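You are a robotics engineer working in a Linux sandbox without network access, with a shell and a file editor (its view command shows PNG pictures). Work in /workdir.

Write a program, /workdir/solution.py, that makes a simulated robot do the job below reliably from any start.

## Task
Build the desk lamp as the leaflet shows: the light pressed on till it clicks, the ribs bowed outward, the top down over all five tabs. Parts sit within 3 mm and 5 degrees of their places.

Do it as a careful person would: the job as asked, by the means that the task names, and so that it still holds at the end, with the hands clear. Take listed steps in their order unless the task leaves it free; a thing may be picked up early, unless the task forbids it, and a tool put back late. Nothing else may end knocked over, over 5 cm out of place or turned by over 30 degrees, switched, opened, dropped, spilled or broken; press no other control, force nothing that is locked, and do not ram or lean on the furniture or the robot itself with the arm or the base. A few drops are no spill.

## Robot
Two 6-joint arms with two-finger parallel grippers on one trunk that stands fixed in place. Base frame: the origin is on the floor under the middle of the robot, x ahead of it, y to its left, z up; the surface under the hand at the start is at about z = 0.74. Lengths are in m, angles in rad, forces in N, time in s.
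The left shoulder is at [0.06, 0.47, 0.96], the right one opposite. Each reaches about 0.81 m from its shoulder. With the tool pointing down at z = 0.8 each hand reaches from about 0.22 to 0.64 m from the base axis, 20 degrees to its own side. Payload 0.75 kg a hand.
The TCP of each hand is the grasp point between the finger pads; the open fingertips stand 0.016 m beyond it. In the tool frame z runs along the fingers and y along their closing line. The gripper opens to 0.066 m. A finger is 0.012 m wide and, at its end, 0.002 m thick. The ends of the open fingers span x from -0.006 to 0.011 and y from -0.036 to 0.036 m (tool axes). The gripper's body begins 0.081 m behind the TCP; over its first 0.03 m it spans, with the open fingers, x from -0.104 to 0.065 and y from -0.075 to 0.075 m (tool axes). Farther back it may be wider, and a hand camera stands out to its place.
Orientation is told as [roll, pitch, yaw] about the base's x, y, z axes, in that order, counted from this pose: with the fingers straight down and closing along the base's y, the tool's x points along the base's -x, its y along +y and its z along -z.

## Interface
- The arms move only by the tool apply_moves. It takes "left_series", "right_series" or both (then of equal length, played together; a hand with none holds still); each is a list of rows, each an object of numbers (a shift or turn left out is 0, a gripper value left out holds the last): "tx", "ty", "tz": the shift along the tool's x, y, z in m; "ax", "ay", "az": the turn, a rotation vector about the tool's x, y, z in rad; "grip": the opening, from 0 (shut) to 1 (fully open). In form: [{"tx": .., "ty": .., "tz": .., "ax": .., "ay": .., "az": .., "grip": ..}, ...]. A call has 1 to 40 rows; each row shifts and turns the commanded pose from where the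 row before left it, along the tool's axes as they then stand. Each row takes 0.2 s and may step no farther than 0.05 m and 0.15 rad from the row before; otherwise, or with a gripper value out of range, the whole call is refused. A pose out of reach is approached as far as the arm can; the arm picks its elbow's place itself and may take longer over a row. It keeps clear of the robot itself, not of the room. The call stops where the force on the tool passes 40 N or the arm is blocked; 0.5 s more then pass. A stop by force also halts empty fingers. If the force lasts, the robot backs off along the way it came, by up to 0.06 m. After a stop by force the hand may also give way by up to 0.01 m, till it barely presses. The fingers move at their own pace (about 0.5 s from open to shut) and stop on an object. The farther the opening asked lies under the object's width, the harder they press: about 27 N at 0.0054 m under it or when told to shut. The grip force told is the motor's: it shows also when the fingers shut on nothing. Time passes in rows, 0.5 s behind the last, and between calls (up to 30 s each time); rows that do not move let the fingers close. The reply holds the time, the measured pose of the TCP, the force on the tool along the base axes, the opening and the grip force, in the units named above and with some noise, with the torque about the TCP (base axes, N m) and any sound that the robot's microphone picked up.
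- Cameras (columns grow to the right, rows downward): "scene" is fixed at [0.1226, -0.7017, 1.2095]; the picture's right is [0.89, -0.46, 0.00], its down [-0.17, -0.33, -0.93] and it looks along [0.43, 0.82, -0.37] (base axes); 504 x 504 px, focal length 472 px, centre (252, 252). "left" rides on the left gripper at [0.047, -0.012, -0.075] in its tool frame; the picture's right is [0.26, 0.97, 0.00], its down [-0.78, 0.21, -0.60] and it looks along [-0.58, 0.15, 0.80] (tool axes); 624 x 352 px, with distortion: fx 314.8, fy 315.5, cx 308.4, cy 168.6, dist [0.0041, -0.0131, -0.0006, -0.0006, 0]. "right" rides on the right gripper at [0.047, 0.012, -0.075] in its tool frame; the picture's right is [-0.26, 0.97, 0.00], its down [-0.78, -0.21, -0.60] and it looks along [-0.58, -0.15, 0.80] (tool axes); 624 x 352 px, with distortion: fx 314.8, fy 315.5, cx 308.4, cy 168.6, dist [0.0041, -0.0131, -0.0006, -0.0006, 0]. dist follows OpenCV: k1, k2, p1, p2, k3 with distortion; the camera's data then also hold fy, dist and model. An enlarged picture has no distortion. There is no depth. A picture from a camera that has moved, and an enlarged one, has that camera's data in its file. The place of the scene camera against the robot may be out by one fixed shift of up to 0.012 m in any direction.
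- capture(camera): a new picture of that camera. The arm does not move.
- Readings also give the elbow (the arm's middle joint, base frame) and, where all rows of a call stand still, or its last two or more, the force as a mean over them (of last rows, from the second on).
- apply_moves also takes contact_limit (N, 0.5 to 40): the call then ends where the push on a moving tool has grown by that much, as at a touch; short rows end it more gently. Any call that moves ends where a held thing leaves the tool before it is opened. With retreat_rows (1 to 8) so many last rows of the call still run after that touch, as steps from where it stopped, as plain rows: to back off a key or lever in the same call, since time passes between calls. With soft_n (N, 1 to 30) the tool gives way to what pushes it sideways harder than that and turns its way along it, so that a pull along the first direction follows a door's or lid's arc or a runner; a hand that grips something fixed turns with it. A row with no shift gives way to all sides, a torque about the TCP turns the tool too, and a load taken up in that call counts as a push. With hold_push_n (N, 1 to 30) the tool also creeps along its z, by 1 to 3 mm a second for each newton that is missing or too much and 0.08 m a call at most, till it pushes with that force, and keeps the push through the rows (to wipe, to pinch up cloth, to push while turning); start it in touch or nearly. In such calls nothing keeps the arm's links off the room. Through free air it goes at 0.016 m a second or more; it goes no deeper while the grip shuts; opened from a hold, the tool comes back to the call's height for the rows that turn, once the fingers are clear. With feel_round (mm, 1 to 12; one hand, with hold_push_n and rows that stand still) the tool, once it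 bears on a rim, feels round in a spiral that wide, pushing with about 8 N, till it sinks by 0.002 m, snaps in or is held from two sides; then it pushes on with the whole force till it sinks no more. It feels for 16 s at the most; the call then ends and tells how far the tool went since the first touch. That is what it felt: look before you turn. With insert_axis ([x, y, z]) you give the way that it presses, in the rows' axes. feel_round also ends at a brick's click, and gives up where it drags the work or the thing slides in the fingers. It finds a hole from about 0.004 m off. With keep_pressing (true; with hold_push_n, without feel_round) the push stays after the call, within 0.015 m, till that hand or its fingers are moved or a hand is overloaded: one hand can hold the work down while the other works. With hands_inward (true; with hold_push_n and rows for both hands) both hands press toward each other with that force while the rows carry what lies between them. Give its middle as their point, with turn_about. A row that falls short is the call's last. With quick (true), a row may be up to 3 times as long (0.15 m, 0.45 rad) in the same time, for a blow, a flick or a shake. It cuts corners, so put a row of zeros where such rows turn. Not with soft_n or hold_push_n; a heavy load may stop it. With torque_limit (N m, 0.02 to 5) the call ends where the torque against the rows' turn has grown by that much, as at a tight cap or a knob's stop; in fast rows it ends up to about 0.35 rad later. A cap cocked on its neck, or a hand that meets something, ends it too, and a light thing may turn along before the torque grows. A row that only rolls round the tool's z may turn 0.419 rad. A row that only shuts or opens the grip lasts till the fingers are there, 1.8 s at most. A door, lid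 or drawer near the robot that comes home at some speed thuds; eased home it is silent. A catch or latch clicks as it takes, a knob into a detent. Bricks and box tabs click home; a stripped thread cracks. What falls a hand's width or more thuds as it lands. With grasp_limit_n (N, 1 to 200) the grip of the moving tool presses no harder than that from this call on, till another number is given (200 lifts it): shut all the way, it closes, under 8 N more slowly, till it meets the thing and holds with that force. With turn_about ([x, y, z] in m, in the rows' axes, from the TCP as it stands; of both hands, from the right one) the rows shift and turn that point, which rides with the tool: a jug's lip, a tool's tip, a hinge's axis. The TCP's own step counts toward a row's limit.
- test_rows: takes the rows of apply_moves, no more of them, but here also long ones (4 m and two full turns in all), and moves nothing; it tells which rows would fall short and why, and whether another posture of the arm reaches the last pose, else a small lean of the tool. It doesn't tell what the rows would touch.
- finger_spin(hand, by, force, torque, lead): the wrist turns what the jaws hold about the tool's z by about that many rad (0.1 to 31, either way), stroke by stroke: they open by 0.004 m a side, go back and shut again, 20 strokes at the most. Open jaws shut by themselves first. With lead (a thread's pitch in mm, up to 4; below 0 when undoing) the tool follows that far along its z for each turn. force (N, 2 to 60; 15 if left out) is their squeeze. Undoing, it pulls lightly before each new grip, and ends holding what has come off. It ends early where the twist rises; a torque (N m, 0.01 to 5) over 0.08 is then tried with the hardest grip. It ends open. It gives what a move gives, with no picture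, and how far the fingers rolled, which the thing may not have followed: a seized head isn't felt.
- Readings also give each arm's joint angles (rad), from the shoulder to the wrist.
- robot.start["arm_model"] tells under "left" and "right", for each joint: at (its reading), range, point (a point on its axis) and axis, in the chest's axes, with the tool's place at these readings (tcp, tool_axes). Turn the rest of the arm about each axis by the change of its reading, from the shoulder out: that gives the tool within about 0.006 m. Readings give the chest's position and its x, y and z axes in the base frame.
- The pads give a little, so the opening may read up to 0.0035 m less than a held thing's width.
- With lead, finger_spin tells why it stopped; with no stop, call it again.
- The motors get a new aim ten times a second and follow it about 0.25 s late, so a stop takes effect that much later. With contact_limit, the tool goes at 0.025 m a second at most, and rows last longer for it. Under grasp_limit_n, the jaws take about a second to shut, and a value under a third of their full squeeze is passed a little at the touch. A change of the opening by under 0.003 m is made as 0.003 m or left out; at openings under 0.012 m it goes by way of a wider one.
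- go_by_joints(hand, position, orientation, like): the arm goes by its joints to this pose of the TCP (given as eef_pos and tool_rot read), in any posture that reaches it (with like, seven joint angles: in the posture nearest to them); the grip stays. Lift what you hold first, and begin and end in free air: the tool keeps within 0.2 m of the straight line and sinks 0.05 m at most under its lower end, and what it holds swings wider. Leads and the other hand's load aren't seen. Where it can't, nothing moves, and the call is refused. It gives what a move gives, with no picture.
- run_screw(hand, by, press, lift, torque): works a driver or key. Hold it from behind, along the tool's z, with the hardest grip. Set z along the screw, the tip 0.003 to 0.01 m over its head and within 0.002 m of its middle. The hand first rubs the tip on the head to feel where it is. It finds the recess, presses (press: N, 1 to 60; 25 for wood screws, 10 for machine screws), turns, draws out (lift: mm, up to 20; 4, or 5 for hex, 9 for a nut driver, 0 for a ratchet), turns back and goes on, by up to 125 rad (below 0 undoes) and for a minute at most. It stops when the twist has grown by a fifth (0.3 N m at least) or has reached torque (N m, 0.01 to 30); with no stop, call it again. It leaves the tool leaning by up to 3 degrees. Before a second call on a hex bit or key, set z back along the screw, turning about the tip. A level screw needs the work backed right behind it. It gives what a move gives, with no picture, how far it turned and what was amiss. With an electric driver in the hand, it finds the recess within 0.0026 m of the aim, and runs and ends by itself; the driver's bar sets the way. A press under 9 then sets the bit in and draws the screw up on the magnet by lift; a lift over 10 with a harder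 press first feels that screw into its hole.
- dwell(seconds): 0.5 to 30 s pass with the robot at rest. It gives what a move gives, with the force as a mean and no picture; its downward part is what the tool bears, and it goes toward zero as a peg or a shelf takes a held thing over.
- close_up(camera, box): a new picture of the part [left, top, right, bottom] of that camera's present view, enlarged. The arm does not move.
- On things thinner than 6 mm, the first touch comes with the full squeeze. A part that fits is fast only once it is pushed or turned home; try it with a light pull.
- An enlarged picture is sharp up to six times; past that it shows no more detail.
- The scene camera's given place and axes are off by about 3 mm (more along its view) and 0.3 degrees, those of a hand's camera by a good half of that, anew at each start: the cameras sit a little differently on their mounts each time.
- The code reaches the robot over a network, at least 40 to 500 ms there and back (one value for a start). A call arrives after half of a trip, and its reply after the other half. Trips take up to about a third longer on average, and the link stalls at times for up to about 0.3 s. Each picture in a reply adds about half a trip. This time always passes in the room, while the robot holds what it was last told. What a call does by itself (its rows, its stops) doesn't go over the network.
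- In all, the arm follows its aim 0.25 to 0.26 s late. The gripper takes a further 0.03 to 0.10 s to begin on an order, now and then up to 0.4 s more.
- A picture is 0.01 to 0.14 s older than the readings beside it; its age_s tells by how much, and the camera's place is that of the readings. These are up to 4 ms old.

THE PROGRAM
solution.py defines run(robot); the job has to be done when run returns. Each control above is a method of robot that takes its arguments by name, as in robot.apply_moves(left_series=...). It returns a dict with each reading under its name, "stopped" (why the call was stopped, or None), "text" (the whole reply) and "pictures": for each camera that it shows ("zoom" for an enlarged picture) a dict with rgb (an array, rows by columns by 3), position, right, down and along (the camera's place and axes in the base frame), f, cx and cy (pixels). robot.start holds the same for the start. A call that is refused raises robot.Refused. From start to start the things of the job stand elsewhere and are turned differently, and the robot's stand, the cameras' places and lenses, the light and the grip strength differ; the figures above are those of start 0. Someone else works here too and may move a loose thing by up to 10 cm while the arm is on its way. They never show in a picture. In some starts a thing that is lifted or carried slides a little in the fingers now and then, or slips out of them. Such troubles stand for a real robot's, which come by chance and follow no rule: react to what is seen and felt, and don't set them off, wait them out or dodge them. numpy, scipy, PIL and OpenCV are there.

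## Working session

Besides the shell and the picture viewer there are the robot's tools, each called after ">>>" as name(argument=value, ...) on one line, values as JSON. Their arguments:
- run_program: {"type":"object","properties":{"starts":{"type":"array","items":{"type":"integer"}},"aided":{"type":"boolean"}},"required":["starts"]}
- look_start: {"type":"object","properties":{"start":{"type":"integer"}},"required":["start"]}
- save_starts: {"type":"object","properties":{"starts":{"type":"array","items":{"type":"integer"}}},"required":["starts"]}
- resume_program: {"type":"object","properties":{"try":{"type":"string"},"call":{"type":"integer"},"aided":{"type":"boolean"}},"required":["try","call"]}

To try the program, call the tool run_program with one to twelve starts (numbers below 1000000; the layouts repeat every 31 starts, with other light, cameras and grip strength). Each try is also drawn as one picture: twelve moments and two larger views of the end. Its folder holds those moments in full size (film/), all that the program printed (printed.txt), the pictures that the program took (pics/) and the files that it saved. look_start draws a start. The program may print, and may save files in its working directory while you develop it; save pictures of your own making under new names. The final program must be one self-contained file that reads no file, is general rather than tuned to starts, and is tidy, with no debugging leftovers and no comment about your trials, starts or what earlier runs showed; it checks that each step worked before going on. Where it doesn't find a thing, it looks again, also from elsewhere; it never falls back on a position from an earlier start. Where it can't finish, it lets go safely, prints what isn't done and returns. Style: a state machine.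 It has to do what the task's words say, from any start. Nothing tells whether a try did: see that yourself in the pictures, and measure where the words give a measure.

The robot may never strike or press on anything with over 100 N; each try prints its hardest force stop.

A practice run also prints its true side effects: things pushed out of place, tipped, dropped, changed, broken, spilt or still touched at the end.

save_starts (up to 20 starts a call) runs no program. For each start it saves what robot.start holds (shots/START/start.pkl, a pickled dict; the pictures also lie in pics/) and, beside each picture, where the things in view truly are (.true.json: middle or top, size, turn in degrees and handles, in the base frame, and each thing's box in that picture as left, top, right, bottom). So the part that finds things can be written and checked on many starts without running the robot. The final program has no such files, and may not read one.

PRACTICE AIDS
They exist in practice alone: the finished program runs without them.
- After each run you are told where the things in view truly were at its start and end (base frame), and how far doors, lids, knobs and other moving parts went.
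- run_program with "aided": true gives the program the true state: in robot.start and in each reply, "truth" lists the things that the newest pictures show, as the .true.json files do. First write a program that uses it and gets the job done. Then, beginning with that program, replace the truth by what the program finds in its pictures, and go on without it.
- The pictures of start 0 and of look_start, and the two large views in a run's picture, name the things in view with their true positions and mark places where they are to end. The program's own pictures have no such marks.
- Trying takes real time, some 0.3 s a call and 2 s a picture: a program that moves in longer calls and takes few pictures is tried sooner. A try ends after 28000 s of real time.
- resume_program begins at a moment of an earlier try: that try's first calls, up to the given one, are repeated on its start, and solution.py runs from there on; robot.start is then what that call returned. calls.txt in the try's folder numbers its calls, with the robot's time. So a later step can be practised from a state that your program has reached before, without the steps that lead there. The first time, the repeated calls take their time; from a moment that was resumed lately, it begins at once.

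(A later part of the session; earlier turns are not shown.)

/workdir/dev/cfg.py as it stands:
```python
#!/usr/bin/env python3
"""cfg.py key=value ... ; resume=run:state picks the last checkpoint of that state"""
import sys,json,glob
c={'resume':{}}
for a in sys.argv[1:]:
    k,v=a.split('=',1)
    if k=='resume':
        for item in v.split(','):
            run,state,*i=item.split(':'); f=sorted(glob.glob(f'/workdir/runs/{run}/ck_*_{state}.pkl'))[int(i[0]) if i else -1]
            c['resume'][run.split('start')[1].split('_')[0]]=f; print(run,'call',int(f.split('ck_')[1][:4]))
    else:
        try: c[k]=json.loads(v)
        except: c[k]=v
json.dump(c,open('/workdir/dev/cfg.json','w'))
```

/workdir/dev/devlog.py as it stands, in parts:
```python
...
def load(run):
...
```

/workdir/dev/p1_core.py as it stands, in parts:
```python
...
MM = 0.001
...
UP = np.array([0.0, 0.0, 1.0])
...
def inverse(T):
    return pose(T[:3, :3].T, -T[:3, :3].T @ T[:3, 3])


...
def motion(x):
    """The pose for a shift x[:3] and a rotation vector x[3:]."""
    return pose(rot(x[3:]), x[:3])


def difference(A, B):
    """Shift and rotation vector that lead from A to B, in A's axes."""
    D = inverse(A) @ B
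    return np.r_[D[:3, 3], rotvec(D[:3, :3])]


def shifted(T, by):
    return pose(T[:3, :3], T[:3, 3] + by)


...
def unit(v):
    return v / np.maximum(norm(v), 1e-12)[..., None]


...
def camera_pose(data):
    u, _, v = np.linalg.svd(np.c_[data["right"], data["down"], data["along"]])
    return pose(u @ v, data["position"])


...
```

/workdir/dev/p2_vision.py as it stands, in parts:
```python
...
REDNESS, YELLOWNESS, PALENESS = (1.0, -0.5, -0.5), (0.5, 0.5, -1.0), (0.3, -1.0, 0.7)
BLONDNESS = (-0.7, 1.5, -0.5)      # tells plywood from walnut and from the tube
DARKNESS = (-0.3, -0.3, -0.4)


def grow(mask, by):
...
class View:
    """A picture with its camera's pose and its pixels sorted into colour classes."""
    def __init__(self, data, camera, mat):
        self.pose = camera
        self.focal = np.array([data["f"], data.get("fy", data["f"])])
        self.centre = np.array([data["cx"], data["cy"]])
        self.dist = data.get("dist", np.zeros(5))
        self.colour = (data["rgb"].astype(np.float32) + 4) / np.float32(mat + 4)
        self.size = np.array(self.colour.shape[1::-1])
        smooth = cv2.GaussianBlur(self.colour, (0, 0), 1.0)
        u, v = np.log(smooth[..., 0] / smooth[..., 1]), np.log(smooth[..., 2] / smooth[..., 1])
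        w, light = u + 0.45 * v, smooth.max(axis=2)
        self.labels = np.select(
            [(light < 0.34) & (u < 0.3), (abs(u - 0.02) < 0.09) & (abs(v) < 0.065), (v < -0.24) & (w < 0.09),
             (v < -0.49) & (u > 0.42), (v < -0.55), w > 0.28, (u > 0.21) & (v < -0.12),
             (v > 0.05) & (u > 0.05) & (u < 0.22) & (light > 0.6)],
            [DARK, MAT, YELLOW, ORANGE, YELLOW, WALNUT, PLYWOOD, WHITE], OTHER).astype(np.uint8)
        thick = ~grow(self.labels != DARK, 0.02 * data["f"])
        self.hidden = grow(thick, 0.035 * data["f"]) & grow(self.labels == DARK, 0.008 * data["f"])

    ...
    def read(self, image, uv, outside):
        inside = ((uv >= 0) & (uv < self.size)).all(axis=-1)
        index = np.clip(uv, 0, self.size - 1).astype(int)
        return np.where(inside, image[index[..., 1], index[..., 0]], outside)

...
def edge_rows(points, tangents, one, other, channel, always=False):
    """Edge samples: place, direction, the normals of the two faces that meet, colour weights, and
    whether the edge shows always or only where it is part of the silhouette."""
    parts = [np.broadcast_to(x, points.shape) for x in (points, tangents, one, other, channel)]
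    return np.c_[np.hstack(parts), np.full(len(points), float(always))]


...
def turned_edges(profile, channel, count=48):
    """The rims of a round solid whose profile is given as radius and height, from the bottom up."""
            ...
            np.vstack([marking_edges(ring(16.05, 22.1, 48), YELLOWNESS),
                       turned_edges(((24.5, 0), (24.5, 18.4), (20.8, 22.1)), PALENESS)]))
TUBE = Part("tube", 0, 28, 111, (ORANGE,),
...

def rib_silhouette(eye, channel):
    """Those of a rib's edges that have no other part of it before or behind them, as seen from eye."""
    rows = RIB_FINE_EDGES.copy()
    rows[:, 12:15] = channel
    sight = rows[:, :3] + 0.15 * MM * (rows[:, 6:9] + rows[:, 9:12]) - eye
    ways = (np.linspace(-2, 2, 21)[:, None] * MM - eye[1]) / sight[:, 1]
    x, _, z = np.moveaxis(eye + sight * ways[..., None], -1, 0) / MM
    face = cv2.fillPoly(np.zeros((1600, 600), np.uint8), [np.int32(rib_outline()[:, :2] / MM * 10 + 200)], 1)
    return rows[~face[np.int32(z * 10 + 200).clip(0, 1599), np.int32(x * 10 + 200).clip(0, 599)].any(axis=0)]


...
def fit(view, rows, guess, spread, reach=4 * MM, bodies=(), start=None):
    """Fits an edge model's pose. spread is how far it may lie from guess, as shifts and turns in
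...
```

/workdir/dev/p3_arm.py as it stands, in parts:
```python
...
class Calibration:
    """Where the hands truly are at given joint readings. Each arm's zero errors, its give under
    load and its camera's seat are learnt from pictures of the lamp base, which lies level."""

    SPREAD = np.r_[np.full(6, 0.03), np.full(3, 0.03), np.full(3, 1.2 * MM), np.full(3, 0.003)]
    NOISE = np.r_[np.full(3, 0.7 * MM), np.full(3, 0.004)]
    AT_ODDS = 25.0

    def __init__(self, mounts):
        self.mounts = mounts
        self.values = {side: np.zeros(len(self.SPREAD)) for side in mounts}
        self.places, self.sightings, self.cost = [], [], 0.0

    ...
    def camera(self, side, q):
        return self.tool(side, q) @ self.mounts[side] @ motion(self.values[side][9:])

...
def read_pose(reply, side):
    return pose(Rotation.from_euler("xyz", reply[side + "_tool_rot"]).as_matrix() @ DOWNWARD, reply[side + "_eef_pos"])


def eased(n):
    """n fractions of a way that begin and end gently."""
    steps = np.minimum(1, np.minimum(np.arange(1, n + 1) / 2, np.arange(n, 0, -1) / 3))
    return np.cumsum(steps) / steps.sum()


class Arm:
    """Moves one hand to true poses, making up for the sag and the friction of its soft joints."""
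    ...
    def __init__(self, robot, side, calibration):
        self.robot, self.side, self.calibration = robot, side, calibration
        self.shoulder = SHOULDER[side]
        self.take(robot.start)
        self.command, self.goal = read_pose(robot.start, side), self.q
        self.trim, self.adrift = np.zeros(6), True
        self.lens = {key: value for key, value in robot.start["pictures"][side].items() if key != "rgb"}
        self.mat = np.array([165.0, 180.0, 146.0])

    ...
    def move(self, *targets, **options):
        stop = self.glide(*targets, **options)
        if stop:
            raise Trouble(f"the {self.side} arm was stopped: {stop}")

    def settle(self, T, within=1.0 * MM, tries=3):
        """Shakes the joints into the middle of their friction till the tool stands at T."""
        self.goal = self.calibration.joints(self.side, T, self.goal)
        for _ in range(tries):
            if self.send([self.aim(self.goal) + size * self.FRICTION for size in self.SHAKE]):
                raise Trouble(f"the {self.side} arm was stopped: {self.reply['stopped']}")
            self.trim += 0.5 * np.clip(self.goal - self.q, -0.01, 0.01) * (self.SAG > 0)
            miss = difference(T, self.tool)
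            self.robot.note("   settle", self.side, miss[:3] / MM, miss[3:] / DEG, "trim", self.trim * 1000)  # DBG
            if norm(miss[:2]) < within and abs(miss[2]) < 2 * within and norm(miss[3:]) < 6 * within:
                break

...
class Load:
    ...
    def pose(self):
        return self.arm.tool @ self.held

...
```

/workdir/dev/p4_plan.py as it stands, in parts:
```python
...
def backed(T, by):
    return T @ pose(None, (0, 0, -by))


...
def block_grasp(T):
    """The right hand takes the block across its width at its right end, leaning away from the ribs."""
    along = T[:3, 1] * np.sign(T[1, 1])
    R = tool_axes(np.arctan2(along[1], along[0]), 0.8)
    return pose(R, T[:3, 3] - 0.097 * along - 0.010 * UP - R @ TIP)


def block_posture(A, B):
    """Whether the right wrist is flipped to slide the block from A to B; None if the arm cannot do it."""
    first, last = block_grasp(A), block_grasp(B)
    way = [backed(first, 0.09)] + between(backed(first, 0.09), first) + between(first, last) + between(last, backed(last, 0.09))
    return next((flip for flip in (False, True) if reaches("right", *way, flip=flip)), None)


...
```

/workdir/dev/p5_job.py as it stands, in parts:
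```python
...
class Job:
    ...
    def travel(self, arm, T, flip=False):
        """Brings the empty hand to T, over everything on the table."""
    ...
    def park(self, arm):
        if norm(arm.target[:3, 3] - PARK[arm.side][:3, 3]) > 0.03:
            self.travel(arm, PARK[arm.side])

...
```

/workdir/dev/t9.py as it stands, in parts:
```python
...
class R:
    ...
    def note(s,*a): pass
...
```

View /workdir/my/m1.png

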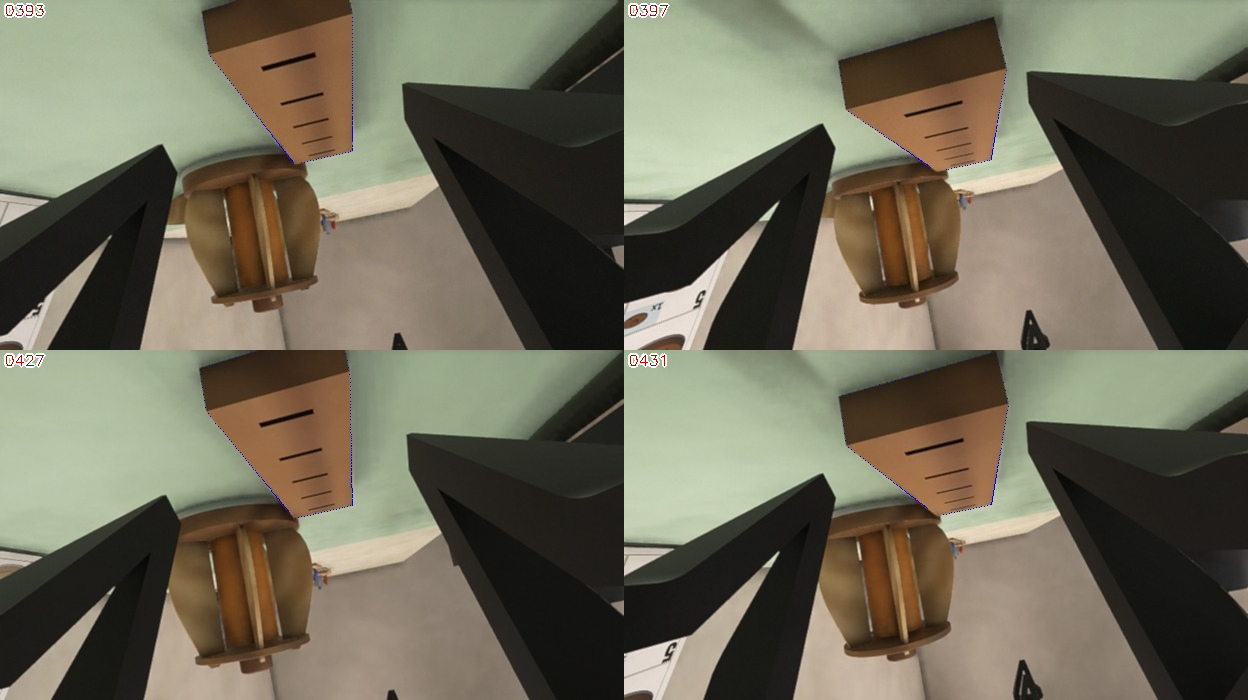

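```bash
cd /workdir/dev; cp p2_vision.py old_p2_v2.py; cp p3_arm.py old_p3_v2.py; cp p5_job.py old_p5_v2.py
python3 - <<'E'
s=open('p2_vision.py').read()
s=s.replace("(v < -0.49) & (u > 0.42), (v < -0.55)","(v < -0.78 * u) & (u > 0.38), (v < -0.55)")
s=s.replace("""                       turned_edges(((24.5, 0), (24.5, 18.4), (20.8, 22.1)), PALENESS)]))""","""                       turned_edges(((24.5, 0), (24.5, 18.4), (20.8, 22.1)), PALENESS)[48:]]))""")
s=s.replace('''def rib_silhouette(eye, channel):''','''def finger_edges(near_y):
    """The outline of the open fingers' ends as a hand's camera sees it, in the tool's frame."""
    rows = []
    for y, outline in ((near_y, ((-3.4, -10), (-1.2, 15.1), (9.5, 14.6), (15.2, -10))),
                       (-near_y, ((-7.2, -10), (-1.8, 15.9), (8.5, 15.9), (16.4, -10)))):
        corners = np.array([(x * MM, y, z * MM) for x, z in outline])
        for a, b, outward in zip(corners, corners[1:], ((-1, 0, 0), UP, (1, 0, 0))):
            rows.append(edge_rows(np.linspace(a, b, 16)[2:-2], unit(b - a), outward, outward, DARKNESS, always=True))
    return np.vstack(rows)


def rib_silhouette(eye, channel):''')
open('p2_vision.py','w').write(s)
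s=open('p3_arm.py').read()
s=s.replace("np.full(3, 1.2 * MM), np.full(3, 0.003)]","np.full(3, 0.4 * MM), np.full(3, 0.003)]")
s=s.replace("return self.tool(side, q) @ self.mounts[side] @ motion(self.values[side][9:])","return self.tool(side, q) @ motion(self.values[side][9:]) @ self.mounts[side]")
s=s.replace('''def eased(n):''','''def camera_mount(start, side):
    """Where a hand's camera sits on the tool, set right by where it sees the fingertips."""
    data = start["pictures"][side]
    view = View(data, inverse(read_pose(start, side)) @ camera_pose(data), USUAL_MAT)
    view.hidden[:] = False
    fingers = finger_edges(np.copysign(Arm.OPENING / 2, view.pose[1, 3]))
    tool, share, _ = fit(view, fingers, np.eye(4), np.repeat([2 * MM, 0.002], 3), 5 * MM)
    return inverse(tool) @ view.pose if share > 0.6 else view.pose


def eased(n):''')
s=s.replace("self.mat = np.array([165.0, 180.0, 146.0])","self.mat = USUAL_MAT")
s=s.replace('''    def settle(self, T,''','''    def creep(self, *targets, speed=0.05):
        """Goes on through targets that lie in a line; each step makes up for what the one before missed."""
        trim = self.trim
        try:
            for T in targets:
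                self.move(T, speed=speed)
                self.robot.note("   creep", self.side, difference(T, self.tool)[:3] / MM)  # DBG
                self.trim = self.trim + np.clip(self.goal - self.q, -0.01, 0.01)
        finally:
            self.trim = trim

    def settle(self, T,''')
open('p3_arm.py','w').write(s)
s=open('p2_vision.py').read()
s=s.replace("DARKNESS = (-0.3, -0.3, -0.4)\n","DARKNESS = (-0.3, -0.3, -0.4)\nUSUAL_MAT = np.array([165.0, 180.0, 146.0])\n")
open('p2_vision.py','w').write(s)
E
cat > t15.py <<'E'
import pickle
from p3_arm import *
E=[]
for side in ('left','right'):
    for s in range(31):
        st=pickle.load(open(f'/workdir/shots/{s}/start.pkl','rb')); d=st['pictures'][side]
        M=inverse(read_pose(st,side))@camera_pose(d); N=camera_mount(st,side); E.append(difference(M,N)*1000)
        if s in(1,2,3,4) or not E[-1].any(): print(side,s,E[-1].round(1))
E=np.array(E); print(E.std(0).round(2),E[:31].mean(0).round(2),E[31:].mean(0).round(2))
E
python3 t15.py
cat > x5.py <<'E'
from p5_job import *
def experiment(job):
    arm=job.right; r=job.robot
    job.park(job.left)
    for T in (job.at['block'], job.block_home):
        G=shifted(block_grasp(T),0.05*UP)
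        flip=block_posture(job.at['block'],job.block_home)
        job.travel(arm,backed(G,0.09),flip)
        for rep in range(3):
            arm.move(backed(G,0.035),speed=0.08); arm.settle(backed(G,0.035),1*MM,2)
            arm.move(backed(G,0.02),speed=0.05); r.note('plain',difference(backed(G,0.02),arm.tool)[:3]/MM)
            arm.move(backed(G,0.09))
            arm.creep(*(backed(G,b) for b in (0.06,0.042,0.028,0.02,0)))
            arm.move(backed(G,0.09))
E
./cfg.py resume=038_start2:return_block:0,038_start1:return_block:0 x=x5
```

```text
left 1 [-0.5  1.2 -1.7  0.1 -0.1 -0.8]
left 2 [-2.2  0.6  0.7  0.6 -0.6 -2.3]
left 3 [-0.8  1.1  1.3  0.1 -0.2 -1.2]
left 4 [-0.3 -4.1 -0.4  0.6 -0.3 -1.8]
right 1 [-0.2  1.  -2.8 -0.1  0.2 -2. ]
right 2 [ 1.4 -0.4  1.1 -0.1  0.1 -0.7]
right 3 [-1.   0.1 -1.5  0.1 -0.2 -1.5]
right 4 [-1.5 -0.8  2.1  0.3 -0.  -1.2]
[1.21 1.21 1.81 0.3  0.23 1.33] [-0.06 -0.18  0.33  0.09 -0.08 -0.11] [ 0.11  0.3  -0.17  0.05  0.08 -0.25]
038_start2 call 349
038_start1 call 411
```

>>> resume_program(try="038_start2", call=349)

```text
start 2: the program ran to its end; ended at 749 s after 71 calls; force stops 0; side effects: none; picture: runs/039_start2/film.png
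truly, at the start (base frame, m): lamp base middle [0.503, 0.165, 0.756], turned 63.0 degrees; shade tube middle [0.634, 0.378, 0.795], turned -87.0 degrees; plywood rib middle [0.519, -0.062, 0.816], turned -174.0 degrees; plywood rib middle [0.524, -0.107, 0.816], turned -174.0 degrees; plywood rib middle [0.528, -0.153, 0.816], turned -174.0 degrees; plywood rib middle [0.533, -0.199, 0.816], turned -174.0 degrees; plywood rib middle [0.537, -0.245, 0.816], turned -174.0 degrees; lamp top middle [0.416, 0.473, 0.753], turned -96.0 degrees; puck light middle [0.355, 0.092, 0.753], turned -85.0 degrees; slotted block middle [0.535, -0.153, 0.75], turned -84.0 degrees; leaflet middle [0.737, 0.045, 0.873], turned -97.0 degrees
truly, at the end (base frame, m): lamp base middle [0.462, 0.282, 0.756], turned 46.0 degrees; shade tube middle [0.461, 0.282, 0.82], turned -85.0 degrees; plywood rib middle [0.501, 0.244, 0.82], turned -44.0 degrees; plywood rib middle [0.438, 0.233, 0.82], turned -116.0 degrees; plywood rib middle [0.408, 0.289, 0.82], turned 172.0 degrees; plywood rib middle [0.452, 0.336, 0.82], turned 100.0 degrees; plywood rib middle [0.577, 0.343, 0.761], turned -153.0 degrees; lamp top middle [0.462, 0.282, 0.892], turned -98.0 degrees; puck light middle [0.462, 0.282, 0.778], turned -58.0 degrees; leaflet middle [0.737, 0.045, 0.873], turned -97.0 degrees
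```

```bash
cd /workdir; cut -c1-90 runs/039_start2/notes.txt | grep -v settle | awk '{printf "%s %s", $0, (/plain/?"\n":"")} END{print ""}' | sed 's/[0-9]*|[0-9]* *creep right//g' | cut -c1-260
```

```text
349|605 resumed (np.float64(0.0037178164381375003), '/workdir/runs/038_start2/ck_0349_retu 356|620 plain [0.60 -0.94 -0.53] 
 [0.7 -2.4 -0.1]  [-1.6 0.7 -0.4]  [1.35 -0.04 0.03]  [0.06 -0.42 -0.41]  [0.07 -0.31 0.01] 366|640 plain [0.4 -2.1 -0.9] 
 [1.0 -1.9 -0.7]  [-0.28 0.83 0.49]  [0.30 -0.45 0.38]  [-1.14 -1.27 -0.72]  [-0.13 0.79 0.66] 377|662 plain [-0.3 -2.6 -0.8] 
 [-0.50 -0.35 -0.28]  [-0.35 -0.39 0.68]  [0.6 -1.7 -0.8]  [0.29 0.32 -0.50]  [-0.59 0.00 -0.46] 391|691 plain [2.3 1.4 0.6] 
 [3.1 0.4 0.6]  [-0.1 1.5 -0.2]  [-1.48 -0.10 -1.04]  [2.1 -0.9 0.9]  [-2.7 -3.1 -0.5] 402|713 plain [4.3 1.7 0.6] 
 [2.1 0.3 0.1]  [0.7 1.2 1.7]  [-0.93 -0.66 0.27]  [0.49 0.09 -0.81]  [-1.3 -3.8 -1.7] 413|735 plain [3.3 1.5 1.8] 
 [2.0 0.7 0.8]  [0.09 -0.21 -0.35]  [-0.59 0.55 0.46]  [0.28 -0.89 -1.29]  [-1.0 -1.9 -0.6] 
```

```bash
cd /workdir/runs; for s in 1 2 3 4; do echo "--- $s"; grep  "  tap\|lowered\|== set_\|== press\|stands\|push" 038_start$s/notes.txt | sed 's/^[0-9]*|[0-9]* *//' | cut -c1-100 | grep -v "== set_rib"; done | head -150
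```

```text
--- 1
== press_light real 358
tap 0 [-0.1 -0.0 -2.8] [-0.03 -0.05 -0.02] [-2.6 1.2 3.4]
push 8 [-0.2 0.0 6.2] [-0.4 0.5 6.5]
push 12 [-0.4 0.2 4.8] [0.3 0.2 11.6]
push 16 [-0.39 0.17 0.33] [1.2 -1.0 12.2]
== set_tube real 420
tap 0 [-0.6 1.1 -6.7] [0.20 0.16 -0.06] [-1.20 0.00 -0.60]
lowered [1.18 -0.97 0.69] [-0.18 -0.22 -0.08] [-1.5 1.4 4.7]
tap 0 [1.9 -1.9 -2.7] [-0.42 -0.41 0.04] [0.1 -0.7 2.9]
lowered [12.2 -5.9 10.7] [-1.2 -1.6 0.2] [-1.1 2.7 9.5]
lowered [21.4 -2.6 0.7] [-0.35 -0.83 0.29] [-0.6 3.3 5.2]
stands 0.063 21 [-2.1 -0.7 3.4] [1.7 0.3 -0.1]
tap 0 [0.7 1.1 -7.0] [0.03 0.05 0.19] [0.40 -0.20 -1.30]
lowered [0.80 -0.12 -0.47] [-0.36 0.08 -0.07] [-1.3 0.9 2.4]
stands 0.944 252 [-0.2 0.2 -2.6] [0.01 -0.39 -0.17]
tap 0 [-0.2 -0.4 -5.9] [-0.01 0.18 0.05] [-0.70 0.30 -0.30]
lowered [-0.4 -0.5 -2.5] [-0.07 -0.00 0.06] [-0.4 -0.8 1.6]
stands 0.914 213 [0.0 -0.1 -2.8] [-0.11 -0.37 -0.18]
tap 0 [0.0 -0.6 -7.0] [0.02 -0.10 0.21] [1.10 -0.40 -0.80]
lowered [-0.3 -0.3 -2.2] [0.18 -0.08 0.25] [0.40 0.30 -0.60]
stands 0.947 231 [0.20 0.23 -1.48] [-0.02 -0.05 -0.13]
tap 0 [-0.8 -0.7 -6.0] [0.02 -0.10 -0.21] [-1.30 -0.20 -0.80]
lowered [0.03 -0.08 -1.36] [0.13 -0.24 -0.26] [0.2 -0.7 2.3]
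stands 0.964 242 [-1.49 -0.77 -1.23] [-0.07 0.61 -0.27]
== set_top real 1009
tap 0 [-1.8 2.1 -8.4] [0.20 0.18 0.12] [0.30 -0.10 -1.10]
lowered [-0.72 0.98 -0.75] [-0.28 -0.23 0.08] [1.4 0.2 4.3]
--- 2
== press_light real 222
tap 0 [0.0 -0.3 -2.0] [-0.08 -0.10 -0.21] [-2.2 1.1 0.9]
tap 1 [-0.7 0.7 -2.4] [-0.35 -0.12 -0.01] [-3.3 1.3 3.3]
tap 2 [0.2 -0.3 -2.0] [0.14 -0.09 -0.11] [-3.0 2.7 1.6]
tap 3 [0.3 -0.6 -3.2] [0.09 -0.10 -0.14] [-3.5 1.3 4.5]
push 8 [0.2 -0.5 5.8] [-0.8 0.5 9.1]
push 12 [0.1 -0.6 4.6] [-0.6 0.3 11.4]
push 16 [-0.21 0.01 -0.11] [1.2 -0.4 12.7]
== set_tube real 354
tap 0 [-1.3 0.8 -7.7] [0.10 0.17 -0.07] [1.10 0.50 -0.10]
lowered [0.60 0.02 0.24] [-0.13 -0.37 -0.07] [-1.9 0.8 4.9]
tap 0 [0.9 -0.9 -3.2] [-0.19 -0.22 0.01] [-0.8 0.7 2.2]
lowered [6.8 -4.5 10.8] [-1.03 -1.32 -0.02] [-4.1 2.3 10.2]
lowered [15.3 -2.7 1.6] [-0.39 -0.67 0.42] [-0.1 2.9 5.4]
tap 0 [0.7 -0.3 -4.9] [-0.02 -0.26 -0.05] [-0.90 0.70 -0.60]
lowered [8.6 -1.2 4.9] [-0.72 -1.05 0.41] [-0.5 2.3 2.7]
lowered [14.7 -1.2 0.7] [-0.53 -0.76 0.10] [-1.0 2.7 2.1]
stands 0.186 66 [0.9 1.4 9.7] [-3.2 -0.1 0.5]
tap 0 [-0.3 0.5 -7.6] [-0.03 -0.01 -0.07] [0.4 0.8 -2.0]
lowered [-0.2 0.5 -1.6] [-0.20 0.07 -0.01] [-0.50 0.20 0.10]
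stands 0.941 239 [-0.16 -0.40 -1.20] [-0.06 0.12 -0.05]
tap 0 [-0.6 0.0 -6.7] [-0.05 0.00 -0.03] [-0.50 -0.50 -0.50]
lowered [-0.3 0.2 -1.7] [0.05 -0.03 0.10] [-1.9 1.2 2.9]
stands 0.926 251 [-0.6 -0.4 -2.7] [-0.10 -0.15 -0.20]
tap 0 [-0.8 0.3 -3.1] [0.19 -0.05 -0.18] [-1.40 0.80 0.30]
lowered [-0.39 0.84 -1.40] [0.01 -0.20 -0.11] [0.2 -0.6 3.2]
stands 0.938 240 [-0.72 -0.19 -0.53] [-0.07 0.26 -0.17]
tap 0 [0.6 -0.3 -3.1] [-0.01 -0.18 -0.10] [-0.8 0.9 1.5]
lowered [3.0 -0.1 -1.8] [0.25 -0.38 0.13] [1.6 -0.2 1.6]
stands 0.934 268 [-0.21 -0.11 -1.33] [-0.16 0.02 0.08]
== set_top real 855
tap 0 [-0.5 1.2 -6.4] [0.15 0.09 0.04] [0.0 1.5 -0.9]
lowered [-0.43 1.01 -0.65] [-0.27 -0.16 0.08] [-0.30 0.50 0.20]
--- 3
== press_light real 255
tap 0 [-0.4 0.4 -2.9] [0.08 -0.04 -0.27] [-2.8 1.4 5.0]
push 8 [-0.4 0.4 6.1] [-0.5 0.2 8.1]
push 12 [-0.3 0.3 5.7] [0.9 -0.1 11.0]
push 16 [-0.3 0.2 4.2] [1.7 -0.4 13.9]
push 20 [-0.43 0.34 0.09] [4.3 -2.4 13.8]
== set_tube real 350
tap 0 [-1.3 0.3 -7.8] [0.20 0.38 -0.10] [0.20 -0.40 -1.40]
lowered [0.64 -0.72 -0.24] [-0.20 -0.18 0.02] [0.2 -0.1 6.6]
tap 0 [0.1 0.3 -2.4] [0.09 -0.10 -0.21] [-1.10 1.00 -0.20]
tap 1 [0.8 0.7 -2.3] [-0.13 -0.38 -0.08] [-2.1 -0.1 1.3]
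tap 2 [-0.7 -0.0 -6.7] [0.19 0.04 -0.07] [-1.5 0.2 -1.7]
lowered [-0.36 -0.29 -1.33] [0.07 -0.23 -0.08] [0.40 0.30 1.20]
stands 0.913 221 [-0.36 -0.18 -0.54] [0.13 0.07 -0.15]
tap 0 [1.1 0.6 -7.0] [0.00 -0.11 0.14] [-0.60 -0.60 -1.10]
lowered [1.3 -1.4 2.4] [-0.53 -0.15 -0.23] [-0.3 1.5 9.0]
lowered [1.5 -4.7 2.1] [-0.74 -0.16 -0.22] [-3.7 2.4 13.1]
tap 0 [1.4 0.8 -6.9] [-0.10 -0.08 0.02] [-0.60 0.60 -1.10]
lowered [1.8 -4.3 7.7] [-1.21 -0.15 0.07] [-3.5 0.8 13.4]
lowered [1.7 -8.0 7.7] [-1.02 -0.11 0.06] [-6.4 3.4 18.3]
tap 0 [1.2 -7.9 6.9] [-1.7 -0.3 -0.0] [-1.2 1.6 17.0]
tap 1 [6.4 -3.1 3.6] [-1.18 -0.47 0.54] [-1.8 3.1 15.5]
tap 2 [0.4 -6.2 3.6] [-1.17 -0.33 -0.22] [-0.3 0.3 15.4]
tap 3 [0.4 1.6 -8.7] [0.26 -0.08 -0.08] [0.10 0.00 -0.80]
lowered [0.8 -1.9 3.0] [-0.87 -0.21 -0.28] [-1.8 0.4 13.6]
lowered [1.3 -5.9 2.6] [-0.77 -0.32 -0.25] [-3.9 2.0 16.7]
tap 0 [0.9 1.5 -9.0] [0.27 -0.26 0.16] [0.80 -1.00 -1.20]
lowered [1.3 -1.6 2.9] [-0.59 -0.29 0.17] [-1.8 1.2 11.8]
lowered [1.8 -5.4 2.6] [-0.60 -0.41 0.05] [-2.7 1.9 14.1]
tap 0 [0.2 1.4 -6.0] [-0.03 -0.02 0.09] [-1.0 -0.3 -1.5]
lowered [0.9 -0.6 2.4] [-0.54 -0.35 0.18] [-2.2 0.6 7.2]
lowered [1.4 -3.6 2.3] [-0.56 -0.39 -0.22] [-1.3 0.0 11.8]
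tap 0 [0.4 2.3 -6.5] [0.33 -0.14 0.22] [0.70 -0.20 -0.70]
lowered [0.4 0.1 2.5] [-0.31 -0.12 -0.06] [0.5 -0.2 6.6]
lowered [0.5 -2.9 2.3] [-0.51 -0.13 -0.06] [-1.6 0.5 11.8]
tap 0 [0.8 1.7 -5.9] [0.37 -0.42 0.12] [-1.2 0.7 -1.6]
lowered [0.9 0.4 2.1] [-0.22 -0.33 -0.03] [0.2 0.5 6.0]
lowered [1.0 -2.4 2.0] [-0.47 -0.33 -0.05] [-2.0 0.2 11.5]
tap 0 [1.1 -0.2 2.0] [-0.32 -0.40 -0.25] [-2.3 2.2 7.2]
tap 1 [-0.0 2.1 -6.1] [0.25 -0.17 -0.13] [1.10 -0.90 -1.40]
lowered [0.7 0.6 1.7] [-0.27 -0.32 -0.07] [-0.8 0.2 4.8]
lowered [1.1 -3.1 1.4] [-0.57 -0.41 -0.13] [-1.3 0.8 11.2]
stands 0.901 237 [-0.44 -0.09 -1.35] [-0.12 0.06 -0.12]
tap 0 [0.9 -0.3 -6.6] [0.04 -0.08 0.04] [0.40 -0.10 -0.30]
lowered [0.1 -1.1 2.7] [-0.05 0.15 -0.26] [-3.9 2.0 11.3]
lowered [-3.6 -2.1 2.5] [-0.23 0.80 -0.26] [-5.6 3.7 15.5]
tap 0 [1.0 -0.1 -7.0] [0.13 -0.01 -0.04] [0.30 -0.80 -1.20]
lowered [-0.20 -0.75 1.48] [0.04 0.22 0.02] [-4.6 1.9 11.0]
stands 0.885 224 [1.5 0.2 -2.5] [-0.0 -1.6 -0.2]
tap 0 [1.1 -0.8 -6.5] [-0.06 -0.06 0.01] [0.1 -0.1 -1.5]
lowered [1.0 1.2 2.0] [0.42 0.25 0.01] [-0.1 -0.8 8.3]
lowered [0.2 4.5 1.8] [0.61 0.48 0.09] [-3.7 3.1 13.4]
tap 0 [0.8 -1.2 -6.4] [-0.06 0.01 -0.05] [1.1 0.8 -1.5]
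lowered [0.4 0.3 2.0] [0.36 0.27 -0.18] [-0.9 2.0 4.6]
lowered [0.2 3.9 1.6] [0.62 0.30 -0.00] [-1.8 1.0 11.3]
tap 0 [0.6 -0.9 -6.4] [0.02 0.05 -0.17] [0.2 0.3 -2.5]
lowered [0.58 0.15 0.93] [0.29 0.19 -0.28] [0.2 0.3 2.5]
stands 0.864 210 [0.1 -0.2 -2.1] [0.11 0.12 -0.16]
tap 0 [0.6 0.1 -2.4] [0.26 -0.20 -0.13] [-1.40 1.40 1.10]
tap 1 [1.7 3.4 -0.8] [0.33 -0.46 -0.05] [-1.7 0.3 6.3]
tap 2 [1.4 0.4 -2.5] [0.30 -0.21 -0.08] [-0.40 1.30 1.20]
tap 3 [0.7 -0.2 -3.3] [0.09 0.03 -0.07] [-1.7 0.7 1.4]
lowered [0.9 -0.2 -1.6] [-0.06 -0.15 0.05] [-1.5 1.4 2.2]
stands 0.876 241 [-0.26 -0.01 -0.28] [0.02 0.25 -0.26]
== set_top real 1407
tap 0 [-0.1 2.3 -7.6] [0.14 0.08 -0.00] [-2.1 1.0 -1.7]
lowered [0.14 0.91 -0.50] [-0.33 0.02 -0.00] [-0.5 0.8 1.8]
--- 4
== press_light real 490
tap 0 [-0.4 0.5 -2.5] [-0.06 -0.03 -0.23] [-3.4 1.8 4.0]
tap 1 [-0.5 0.2 -2.5] [-0.23 0.02 -0.02] [-1.4 -0.1 4.5]
tap 2 [-0.2 -0.1 -2.1] [0.10 0.03 0.01] [-2.4 1.9 6.6]
tap 3 [-0.2 0.6 -2.2] [-0.07 -0.07 -0.39] [-2.3 -0.4 0.7]
tap 4 [-0.5 0.4 -2.5] [-0.13 0.01 -0.06] [-4.2 0.9 5.8]
tap 5 [-0.5 0.7 -2.3] [0.09 0.04 -0.30] [-3.9 0.3 3.7]
tap 6 [0.0 -0.5 -3.0] [0.06 -0.07 0.17] [-3.5 2.2 5.4]
push 8 [0.0 -0.5 5.9] [-1.1 0.7 6.5]
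push 12 [-0.2 -0.4 5.3] [-0.1 0.4 11.1]
push 16 [-0.2 -0.4 4.1] [0.9 -0.5 14.4]
push 20 [-0.45 0.45 -0.00] [2.2 -1.8 13.8]
== set_tube real 764
tap 0 [-2.2 0.8 -7.0] [0.21 0.20 -0.10] [-0.9 -0.3 -1.6]
lowered [-1.8 -0.1 -0.4] [-0.22 -0.21 0.27] [-1.7 0.1 0.0]
tap 0 [1.2 -0.1 -3.0] [-0.21 -0.31 -0.16] [-1.9 1.2 2.9]
lowered [1.2 0.4 -2.1] [-0.17 -0.11 -0.04] [-1.4 0.7 2.4]
stands 0.816 239 [0.8 0.6 -2.0] [0.34 -0.44 -0.18]
tap 0 [0.2 -1.3 -3.7] [-0.37 0.19 0.08] [-1.0 -1.0 2.1]
```

```bash
cd /workdir/runs; for s in 2 3; do echo "--- $s"; grep  "  tap\|held\|slot \|== set_\|== press\|base here" 038_start$s/notes.txt | cut -c1-100 | head -75; done
```

```text
--- 2
88|146 == press_light real 222
91|152   base here 0.947 89 [-1.07 1.35 -0.44 0.68 -1.41 -0.89]
91|152   held 0.851 74 [-0.1 0.0 0.1 -4.6 3.2 -0.0]
95|160   tap 0 [0.0 -0.3 -2.0] [-0.08 -0.10 -0.21] [-2.2 1.1 0.9]
97|162   base here 0.922 83 [-1.1 1.6 -0.2 1.5 0.3 0.7]
97|162   held 0.814 70 [-0.3 0.5 0.3 39.3 28.6 0.1]
101|171   tap 1 [-0.7 0.7 -2.4] [-0.35 -0.12 -0.01] [-3.3 1.3 3.3]
103|173   base here 0.966 85 [-1.6 1.9 -0.4 2.9 2.1 -1.2]
103|173   held 0.874 76 [0.4 -0.7 0.0 -52.2 -34.8 0.1]
107|182   tap 2 [0.2 -0.3 -2.0] [0.14 -0.09 -0.11] [-3.0 2.7 1.6]
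109|184   base here 0.954 103 [-1.1 1.3 -0.1 0.5 -1.9 -0.1]
109|184   held 0.862 75 [0.03 -0.01 -0.02 -1.13 0.28 0.01]
112|190   tap 3 [0.3 -0.6 -3.2] [0.09 -0.10 -0.14] [-3.5 1.3 4.5]
148|244 == set_tube real 354
151|249   base here 0.972 69 [-0.27 1.02 -0.58 0.91 0.63 0.16]
151|249   held 0.935 115 [0.2 -0.1 -0.1 2.5 -7.7 5.7]
155|258   tap 0 [-1.3 0.8 -7.7] [0.10 0.17 -0.07] [1.10 0.50 -0.10]
199|333 == set_rib real 482
202|344   base here 0.892 74 [0.7 0.4 -0.3 -3.9 -2.5 1.8]
203|344   held 0.825 146 [-0.8 -0.3 -0.3 -4.7 21.7 -2.1]
203|344   held 0.971 132 [-0.6 -0.3 -0.4 -3.4 17.1 -1.6]
203|344   slot 0.993 143 [0.3 -0.2 0.0 -0.0 0.1 -2.4]
206|351   tap 0 [0.9 -0.9 -3.2] [-0.19 -0.22 0.01] [-0.8 0.7 2.2]
209|357 == set_rib real 525
212|362   base here 0.868 66 [0.7 0.1 -0.2 -1.7 -0.0 4.2]
213|362   held 0.775 131 [-6.6 -0.7 -0.1 25.8 14.2 17.2]
213|362   held 0.833 105 [-6.2 -0.6 0.2 20.1 6.3 3.4]
213|362   slot 0.989 89 [0.1 -0.2 0.0 -0.0 0.0 -5.4]
216|370   tap 0 [0.7 -0.3 -4.9] [-0.02 -0.26 -0.05] [-0.90 0.70 -0.60]
235|402 == set_rib real 590
238|411   base here 0.959 70 [0.1 1.4 -0.3 1.7 -3.1 3.7]
239|411   held 0.771 158 [0.4 -0.1 0.0 -1.3 -1.8 -2.4]
239|411   held 0.949 131 [-0.5 -0.2 -0.5 -3.4 14.5 -1.2]
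239|411   slot 1.000 144 [0.1 -0.2 0.0 -0.0 0.1 -2.7]
242|418   tap 0 [-0.3 0.5 -7.6] [-0.03 -0.01 -0.07] [0.4 0.8 -2.0]
259|445 == set_rib real 653
262|453   base here 0.972 69 [-0.8 0.8 -0.0 1.1 0.5 4.6]
263|453   held 0.860 148 [-0.4 -0.2 -0.1 -4.1 17.6 -0.3]
263|453   held 0.912 124 [-0.3 -0.3 -0.2 -3.5 15.4 1.0]
263|453   slot 0.949 74 [0.1 -0.2 0.0 0.0 0.0 -2.9]
266|460   tap 0 [-0.6 0.0 -6.7] [-0.05 0.00 -0.03] [-0.50 -0.50 -0.50]
284|488 == set_rib real 718
287|496   base here 0.897 70 [-1.0 -0.4 -0.1 1.0 1.3 4.6]
288|496   held 0.944 169 [-0.7 -0.2 -0.4 -4.2 18.1 -3.9]
288|496   held 0.933 112 [-0.7 -0.2 -0.3 -3.6 17.2 -0.7]
288|496   slot 0.958 138 [0.1 -0.3 0.0 -0.0 0.1 -4.0]
291|503   tap 0 [-0.8 0.3 -3.1] [0.19 -0.05 -0.18] [-1.40 0.80 0.30]
310|534 == set_rib real 785
313|544   base here 0.906 29 [-0.1 -0.8 0.0 -1.0 0.3 3.1]
314|544   held 0.812 168 [0.1 -0.3 -0.1 -4.0 1.1 -2.7]
314|544   held 0.964 133 [-0.0 -0.2 -0.2 -3.4 2.8 -0.6]
314|544   slot 0.980 99 [0.63 -0.23 0.03 -0.01 0.13 -0.03]
318|553   tap 0 [0.6 -0.3 -3.1] [-0.01 -0.18 -0.10] [-0.8 0.9 1.5]
336|582 == set_top real 855
339|589   base here 0.000 0 [0.00 0.00 0.00 0.00 0.00 0.00]
339|589   held 0.884 84 [0.0 -0.1 -0.1 4.1 -0.3 1.2]
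342|595   tap 0 [-0.5 1.2 -6.4] [0.15 0.09 0.04] [0.0 1.5 -0.9]
365|631   >> stopped in row 1 (right hand): the held thing left the tool; the commanded pose is now 
--- 3
104|174 == press_light real 255
107|180   base here 0.988 79 [0.7 0.9 0.3 -3.3 -0.7 -0.3]
107|180   held 0.906 77 [0.0 0.0 0.0 -2.8 -5.3 -0.0]
111|189   tap 0 [-0.4 0.4 -2.9] [0.08 -0.04 -0.27] [-2.8 1.4 5.0]
147|246 == set_tube real 350
150|253   base here 0.909 40 [0.4 0.8 -0.2 -1.0 -0.2 -1.6]
150|253   held 0.919 114 [-0.1 -0.0 -0.1 -2.4 -6.5 0.7]
153|260   tap 0 [-1.3 0.3 -7.8] [0.20 0.38 -0.10] [0.20 -0.40 -1.40]
198|342 == set_rib real 479
202|354   base here 0.771 81 [0.1 -0.8 0.4 -4.1 2.0 1.5]
203|354   held 0.730 154 [-0.2 -0.3 -0.4 -1.5 9.2 -6.7]
203|354   held 0.962 100 [-0.1 -0.4 -0.2 -0.9 8.0 -1.6]
203|354   slot 0.973 73 [0.3 -0.1 0.0 0.0 0.0 -1.7]
207|364   tap 0 [0.1 0.3 -2.4] [0.09 -0.10 -0.21] [-1.10 1.00 -0.20]
209|366   base here 0.735 75 [0.2 -0.7 0.3 -2.9 2.8 3.6]
210|366   held 0.802 166 [-0.8 0.1 -0.1 0.2 10.4 -4.8]
210|366   held 0.991 113 [-1.0 0.1 -0.3 0.5 12.1 -2.5]
210|366   slot 0.991 105 [0.2 -0.2 0.0 -0.0 0.1 -4.8]
213|373   tap 1 [0.8 0.7 -2.3] [-0.13 -0.38 -0.08] [-2.1 -0.1 1.3]
215|375   base here 0.687 68 [-0.1 -0.8 0.4 -3.6 1.3 3.2]
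216|375   held 0.791 163 [-0.6 -0.2 -0.2 -3.6 9.9 -4.0]
216|375   held 0.981 102 [-0.1 -0.2 -0.3 -1.7 0.9 0.3]
216|375   slot 0.965 139 [0.2 -0.1 0.0 -0.0 0.1 -2.0]
220|385   tap 2 [-0.7 -0.0 -6.7] [0.19 0.04 -0.07] [-1.5 0.2 -1.7]
238|418 == set_rib real 593
241|428   base here 0.857 60 [0.9 -0.2 0.5 -3.7 -3.5 2.9]
242|428   held 0.792 160 [3.9 -0.1 -0.4 -3.2 -33.3 -2.2]
242|428   held 0.977 86 [3.8 -0.1 -0.4 -2.1 -34.6 -0.1]
242|428   slot 0.975 79 [0.0 -0.2 0.0 -0.0 0.1 -2.0]
245|435   tap 0 [1.1 0.6 -7.0] [0.00 -0.11 0.14] [-0.60 -0.60 -1.10]
248|442 == set_rib real 633
251|447   base here 0.904 66 [1.0 -0.3 0.2 -2.8 -2.5 3.0]
252|447   held 0.779 159 [-0.7 -0.0 -0.2 -0.6 7.8 -3.2]
252|447   held 0.978 131 [-0.8 -0.0 -0.3 -1.0 10.4 -3.1]
252|447   slot 0.972 140 [0.1 -0.2 0.0 -0.0 0.1 -3.0]
256|456   tap 0 [1.4 0.8 -6.9] [-0.10 -0.08 0.02] [-0.60 0.60 -1.10]
259|463 == set_rib real 671
262|468   base here 0.765 65 [0.7 -0.1 0.3 -1.4 -3.8 0.6]
263|468   held 0.732 150 [1.6 0.5 -0.4 3.7 -24.2 4.6]
263|468   held 0.882 90 [0.4 0.4 -0.4 -0.1 1.2 3.5]
263|468   slot 0.986 142 [0.12 -0.01 0.04 -0.01 0.13 -1.04]
267|478   tap 0 [1.2 -7.9 6.9] [-1.7 -0.3 -0.0] [-1.2 1.6 17.0]
269|480   base here 0.889 64 [0.7 0.1 0.2 -0.9 -1.4 2.6]
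270|480   held 0.770 154 [0.6 0.1 -0.3 5.1 -22.5 -1.0]
270|480   held 0.955 126 [-0.6 0.0 -0.3 0.1 6.9 -1.2]
270|480   slot 0.939 77 [0.1 -0.1 0.0 -0.0 0.1 -2.7]
274|489   tap 1 [6.4 -3.1 3.6] [-1.18 -0.47 0.54] [-1.8 3.1 15.5]
276|491   base here 0.952 60 [1.0 -0.1 0.3 -1.8 -0.4 2.9]
277|491   held 0.719 141 [-6.7 0.0 -0.1 8.1 60.4 -0.1]
277|491   held 0.891 115 [-8.1 -0.2 -0.1 1.1 88.4 -3.4]
277|491   slot 0.985 67 [0.1 -0.2 -0.0 0.0 -0.0 -3.2]
281|501   tap 2 [0.4 -6.2 3.6] [-1.17 -0.33 -0.22] [-0.3 0.3 15.4]
283|503   base here 0.911 51 [0.8 -0.0 0.4 -0.8 0.6 7.3]
284|503   held 0.753 140 [-4.1 -0.2 -0.2 -0.6 49.1 -1.6]
284|503   held 0.915 129 [-4.2 -0.2 -0.2 -1.5 50.3 -1.9]
284|503   slot 0.925 62 [-0.0 -0.4 0.0 0.0 0.0 -6.9]
288|512   tap 3 [0.4 1.6 -8.7] [0.26 -0.08 -0.08] [0.10 0.00 -0.80]
291|519 == set_rib real 791
294|524   base here 0.917 44 [0.6 0.0 0.1 -0.7 0.7 5.9]
295|524   held 0.612 115 [0.1 -0.1 0.0 0.0 -5.1 -2.3]
295|524   held 0.923 84 [0.1 -0.1 -0.1 -0.7 -2.2 1.0]
295|524   slot 0.969 63 [-0.1 -0.3 0.0 0.0 0.0 -7.0]
299|533   tap 0 [0.9 1.5 -9.0] [0.27 -0.26 0.16] [0.80 -1.00 -1.20]
302|540 == set_rib real 829
305|546   base here 0.892 58 [0.7 0.2 0.5 -2.1 -1.3 1.2]
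306|546   held 0.614 113 [-0.8 0.1 0.2 -0.6 14.1 -4.4]
306|546   held 0.967 89 [-0.02 0.06 -0.03 1.47 -1.06 0.40]
306|546   slot 0.976 83 [0.1 -0.1 0.0 -0.0 0.1 -2.3]
310|555   tap 0 [0.2 1.4 -6.0] [-0.03 -0.02 0.09] [-1.0 -0.3 -1.5]
313|562 == set_rib real 867
316|567   base here 0.927 51 [0.6 -1.0 0.4 -1.6 -0.4 1.8]
317|567   held 0.697 129 [0.1 -0.0 -0.2 -0.2 -2.8 -3.2]
317|567   held 0.967 88 [0.04 -0.04 -0.05 -0.29 -0.46 0.14]
317|567   slot 0.986 70 [0.0 -0.0 0.0 0.0 0.0 -2.5]
321|576   tap 0 [0.4 2.3 -6.5] [0.33 -0.14 0.22] [0.70 -0.20 -0.70]
```

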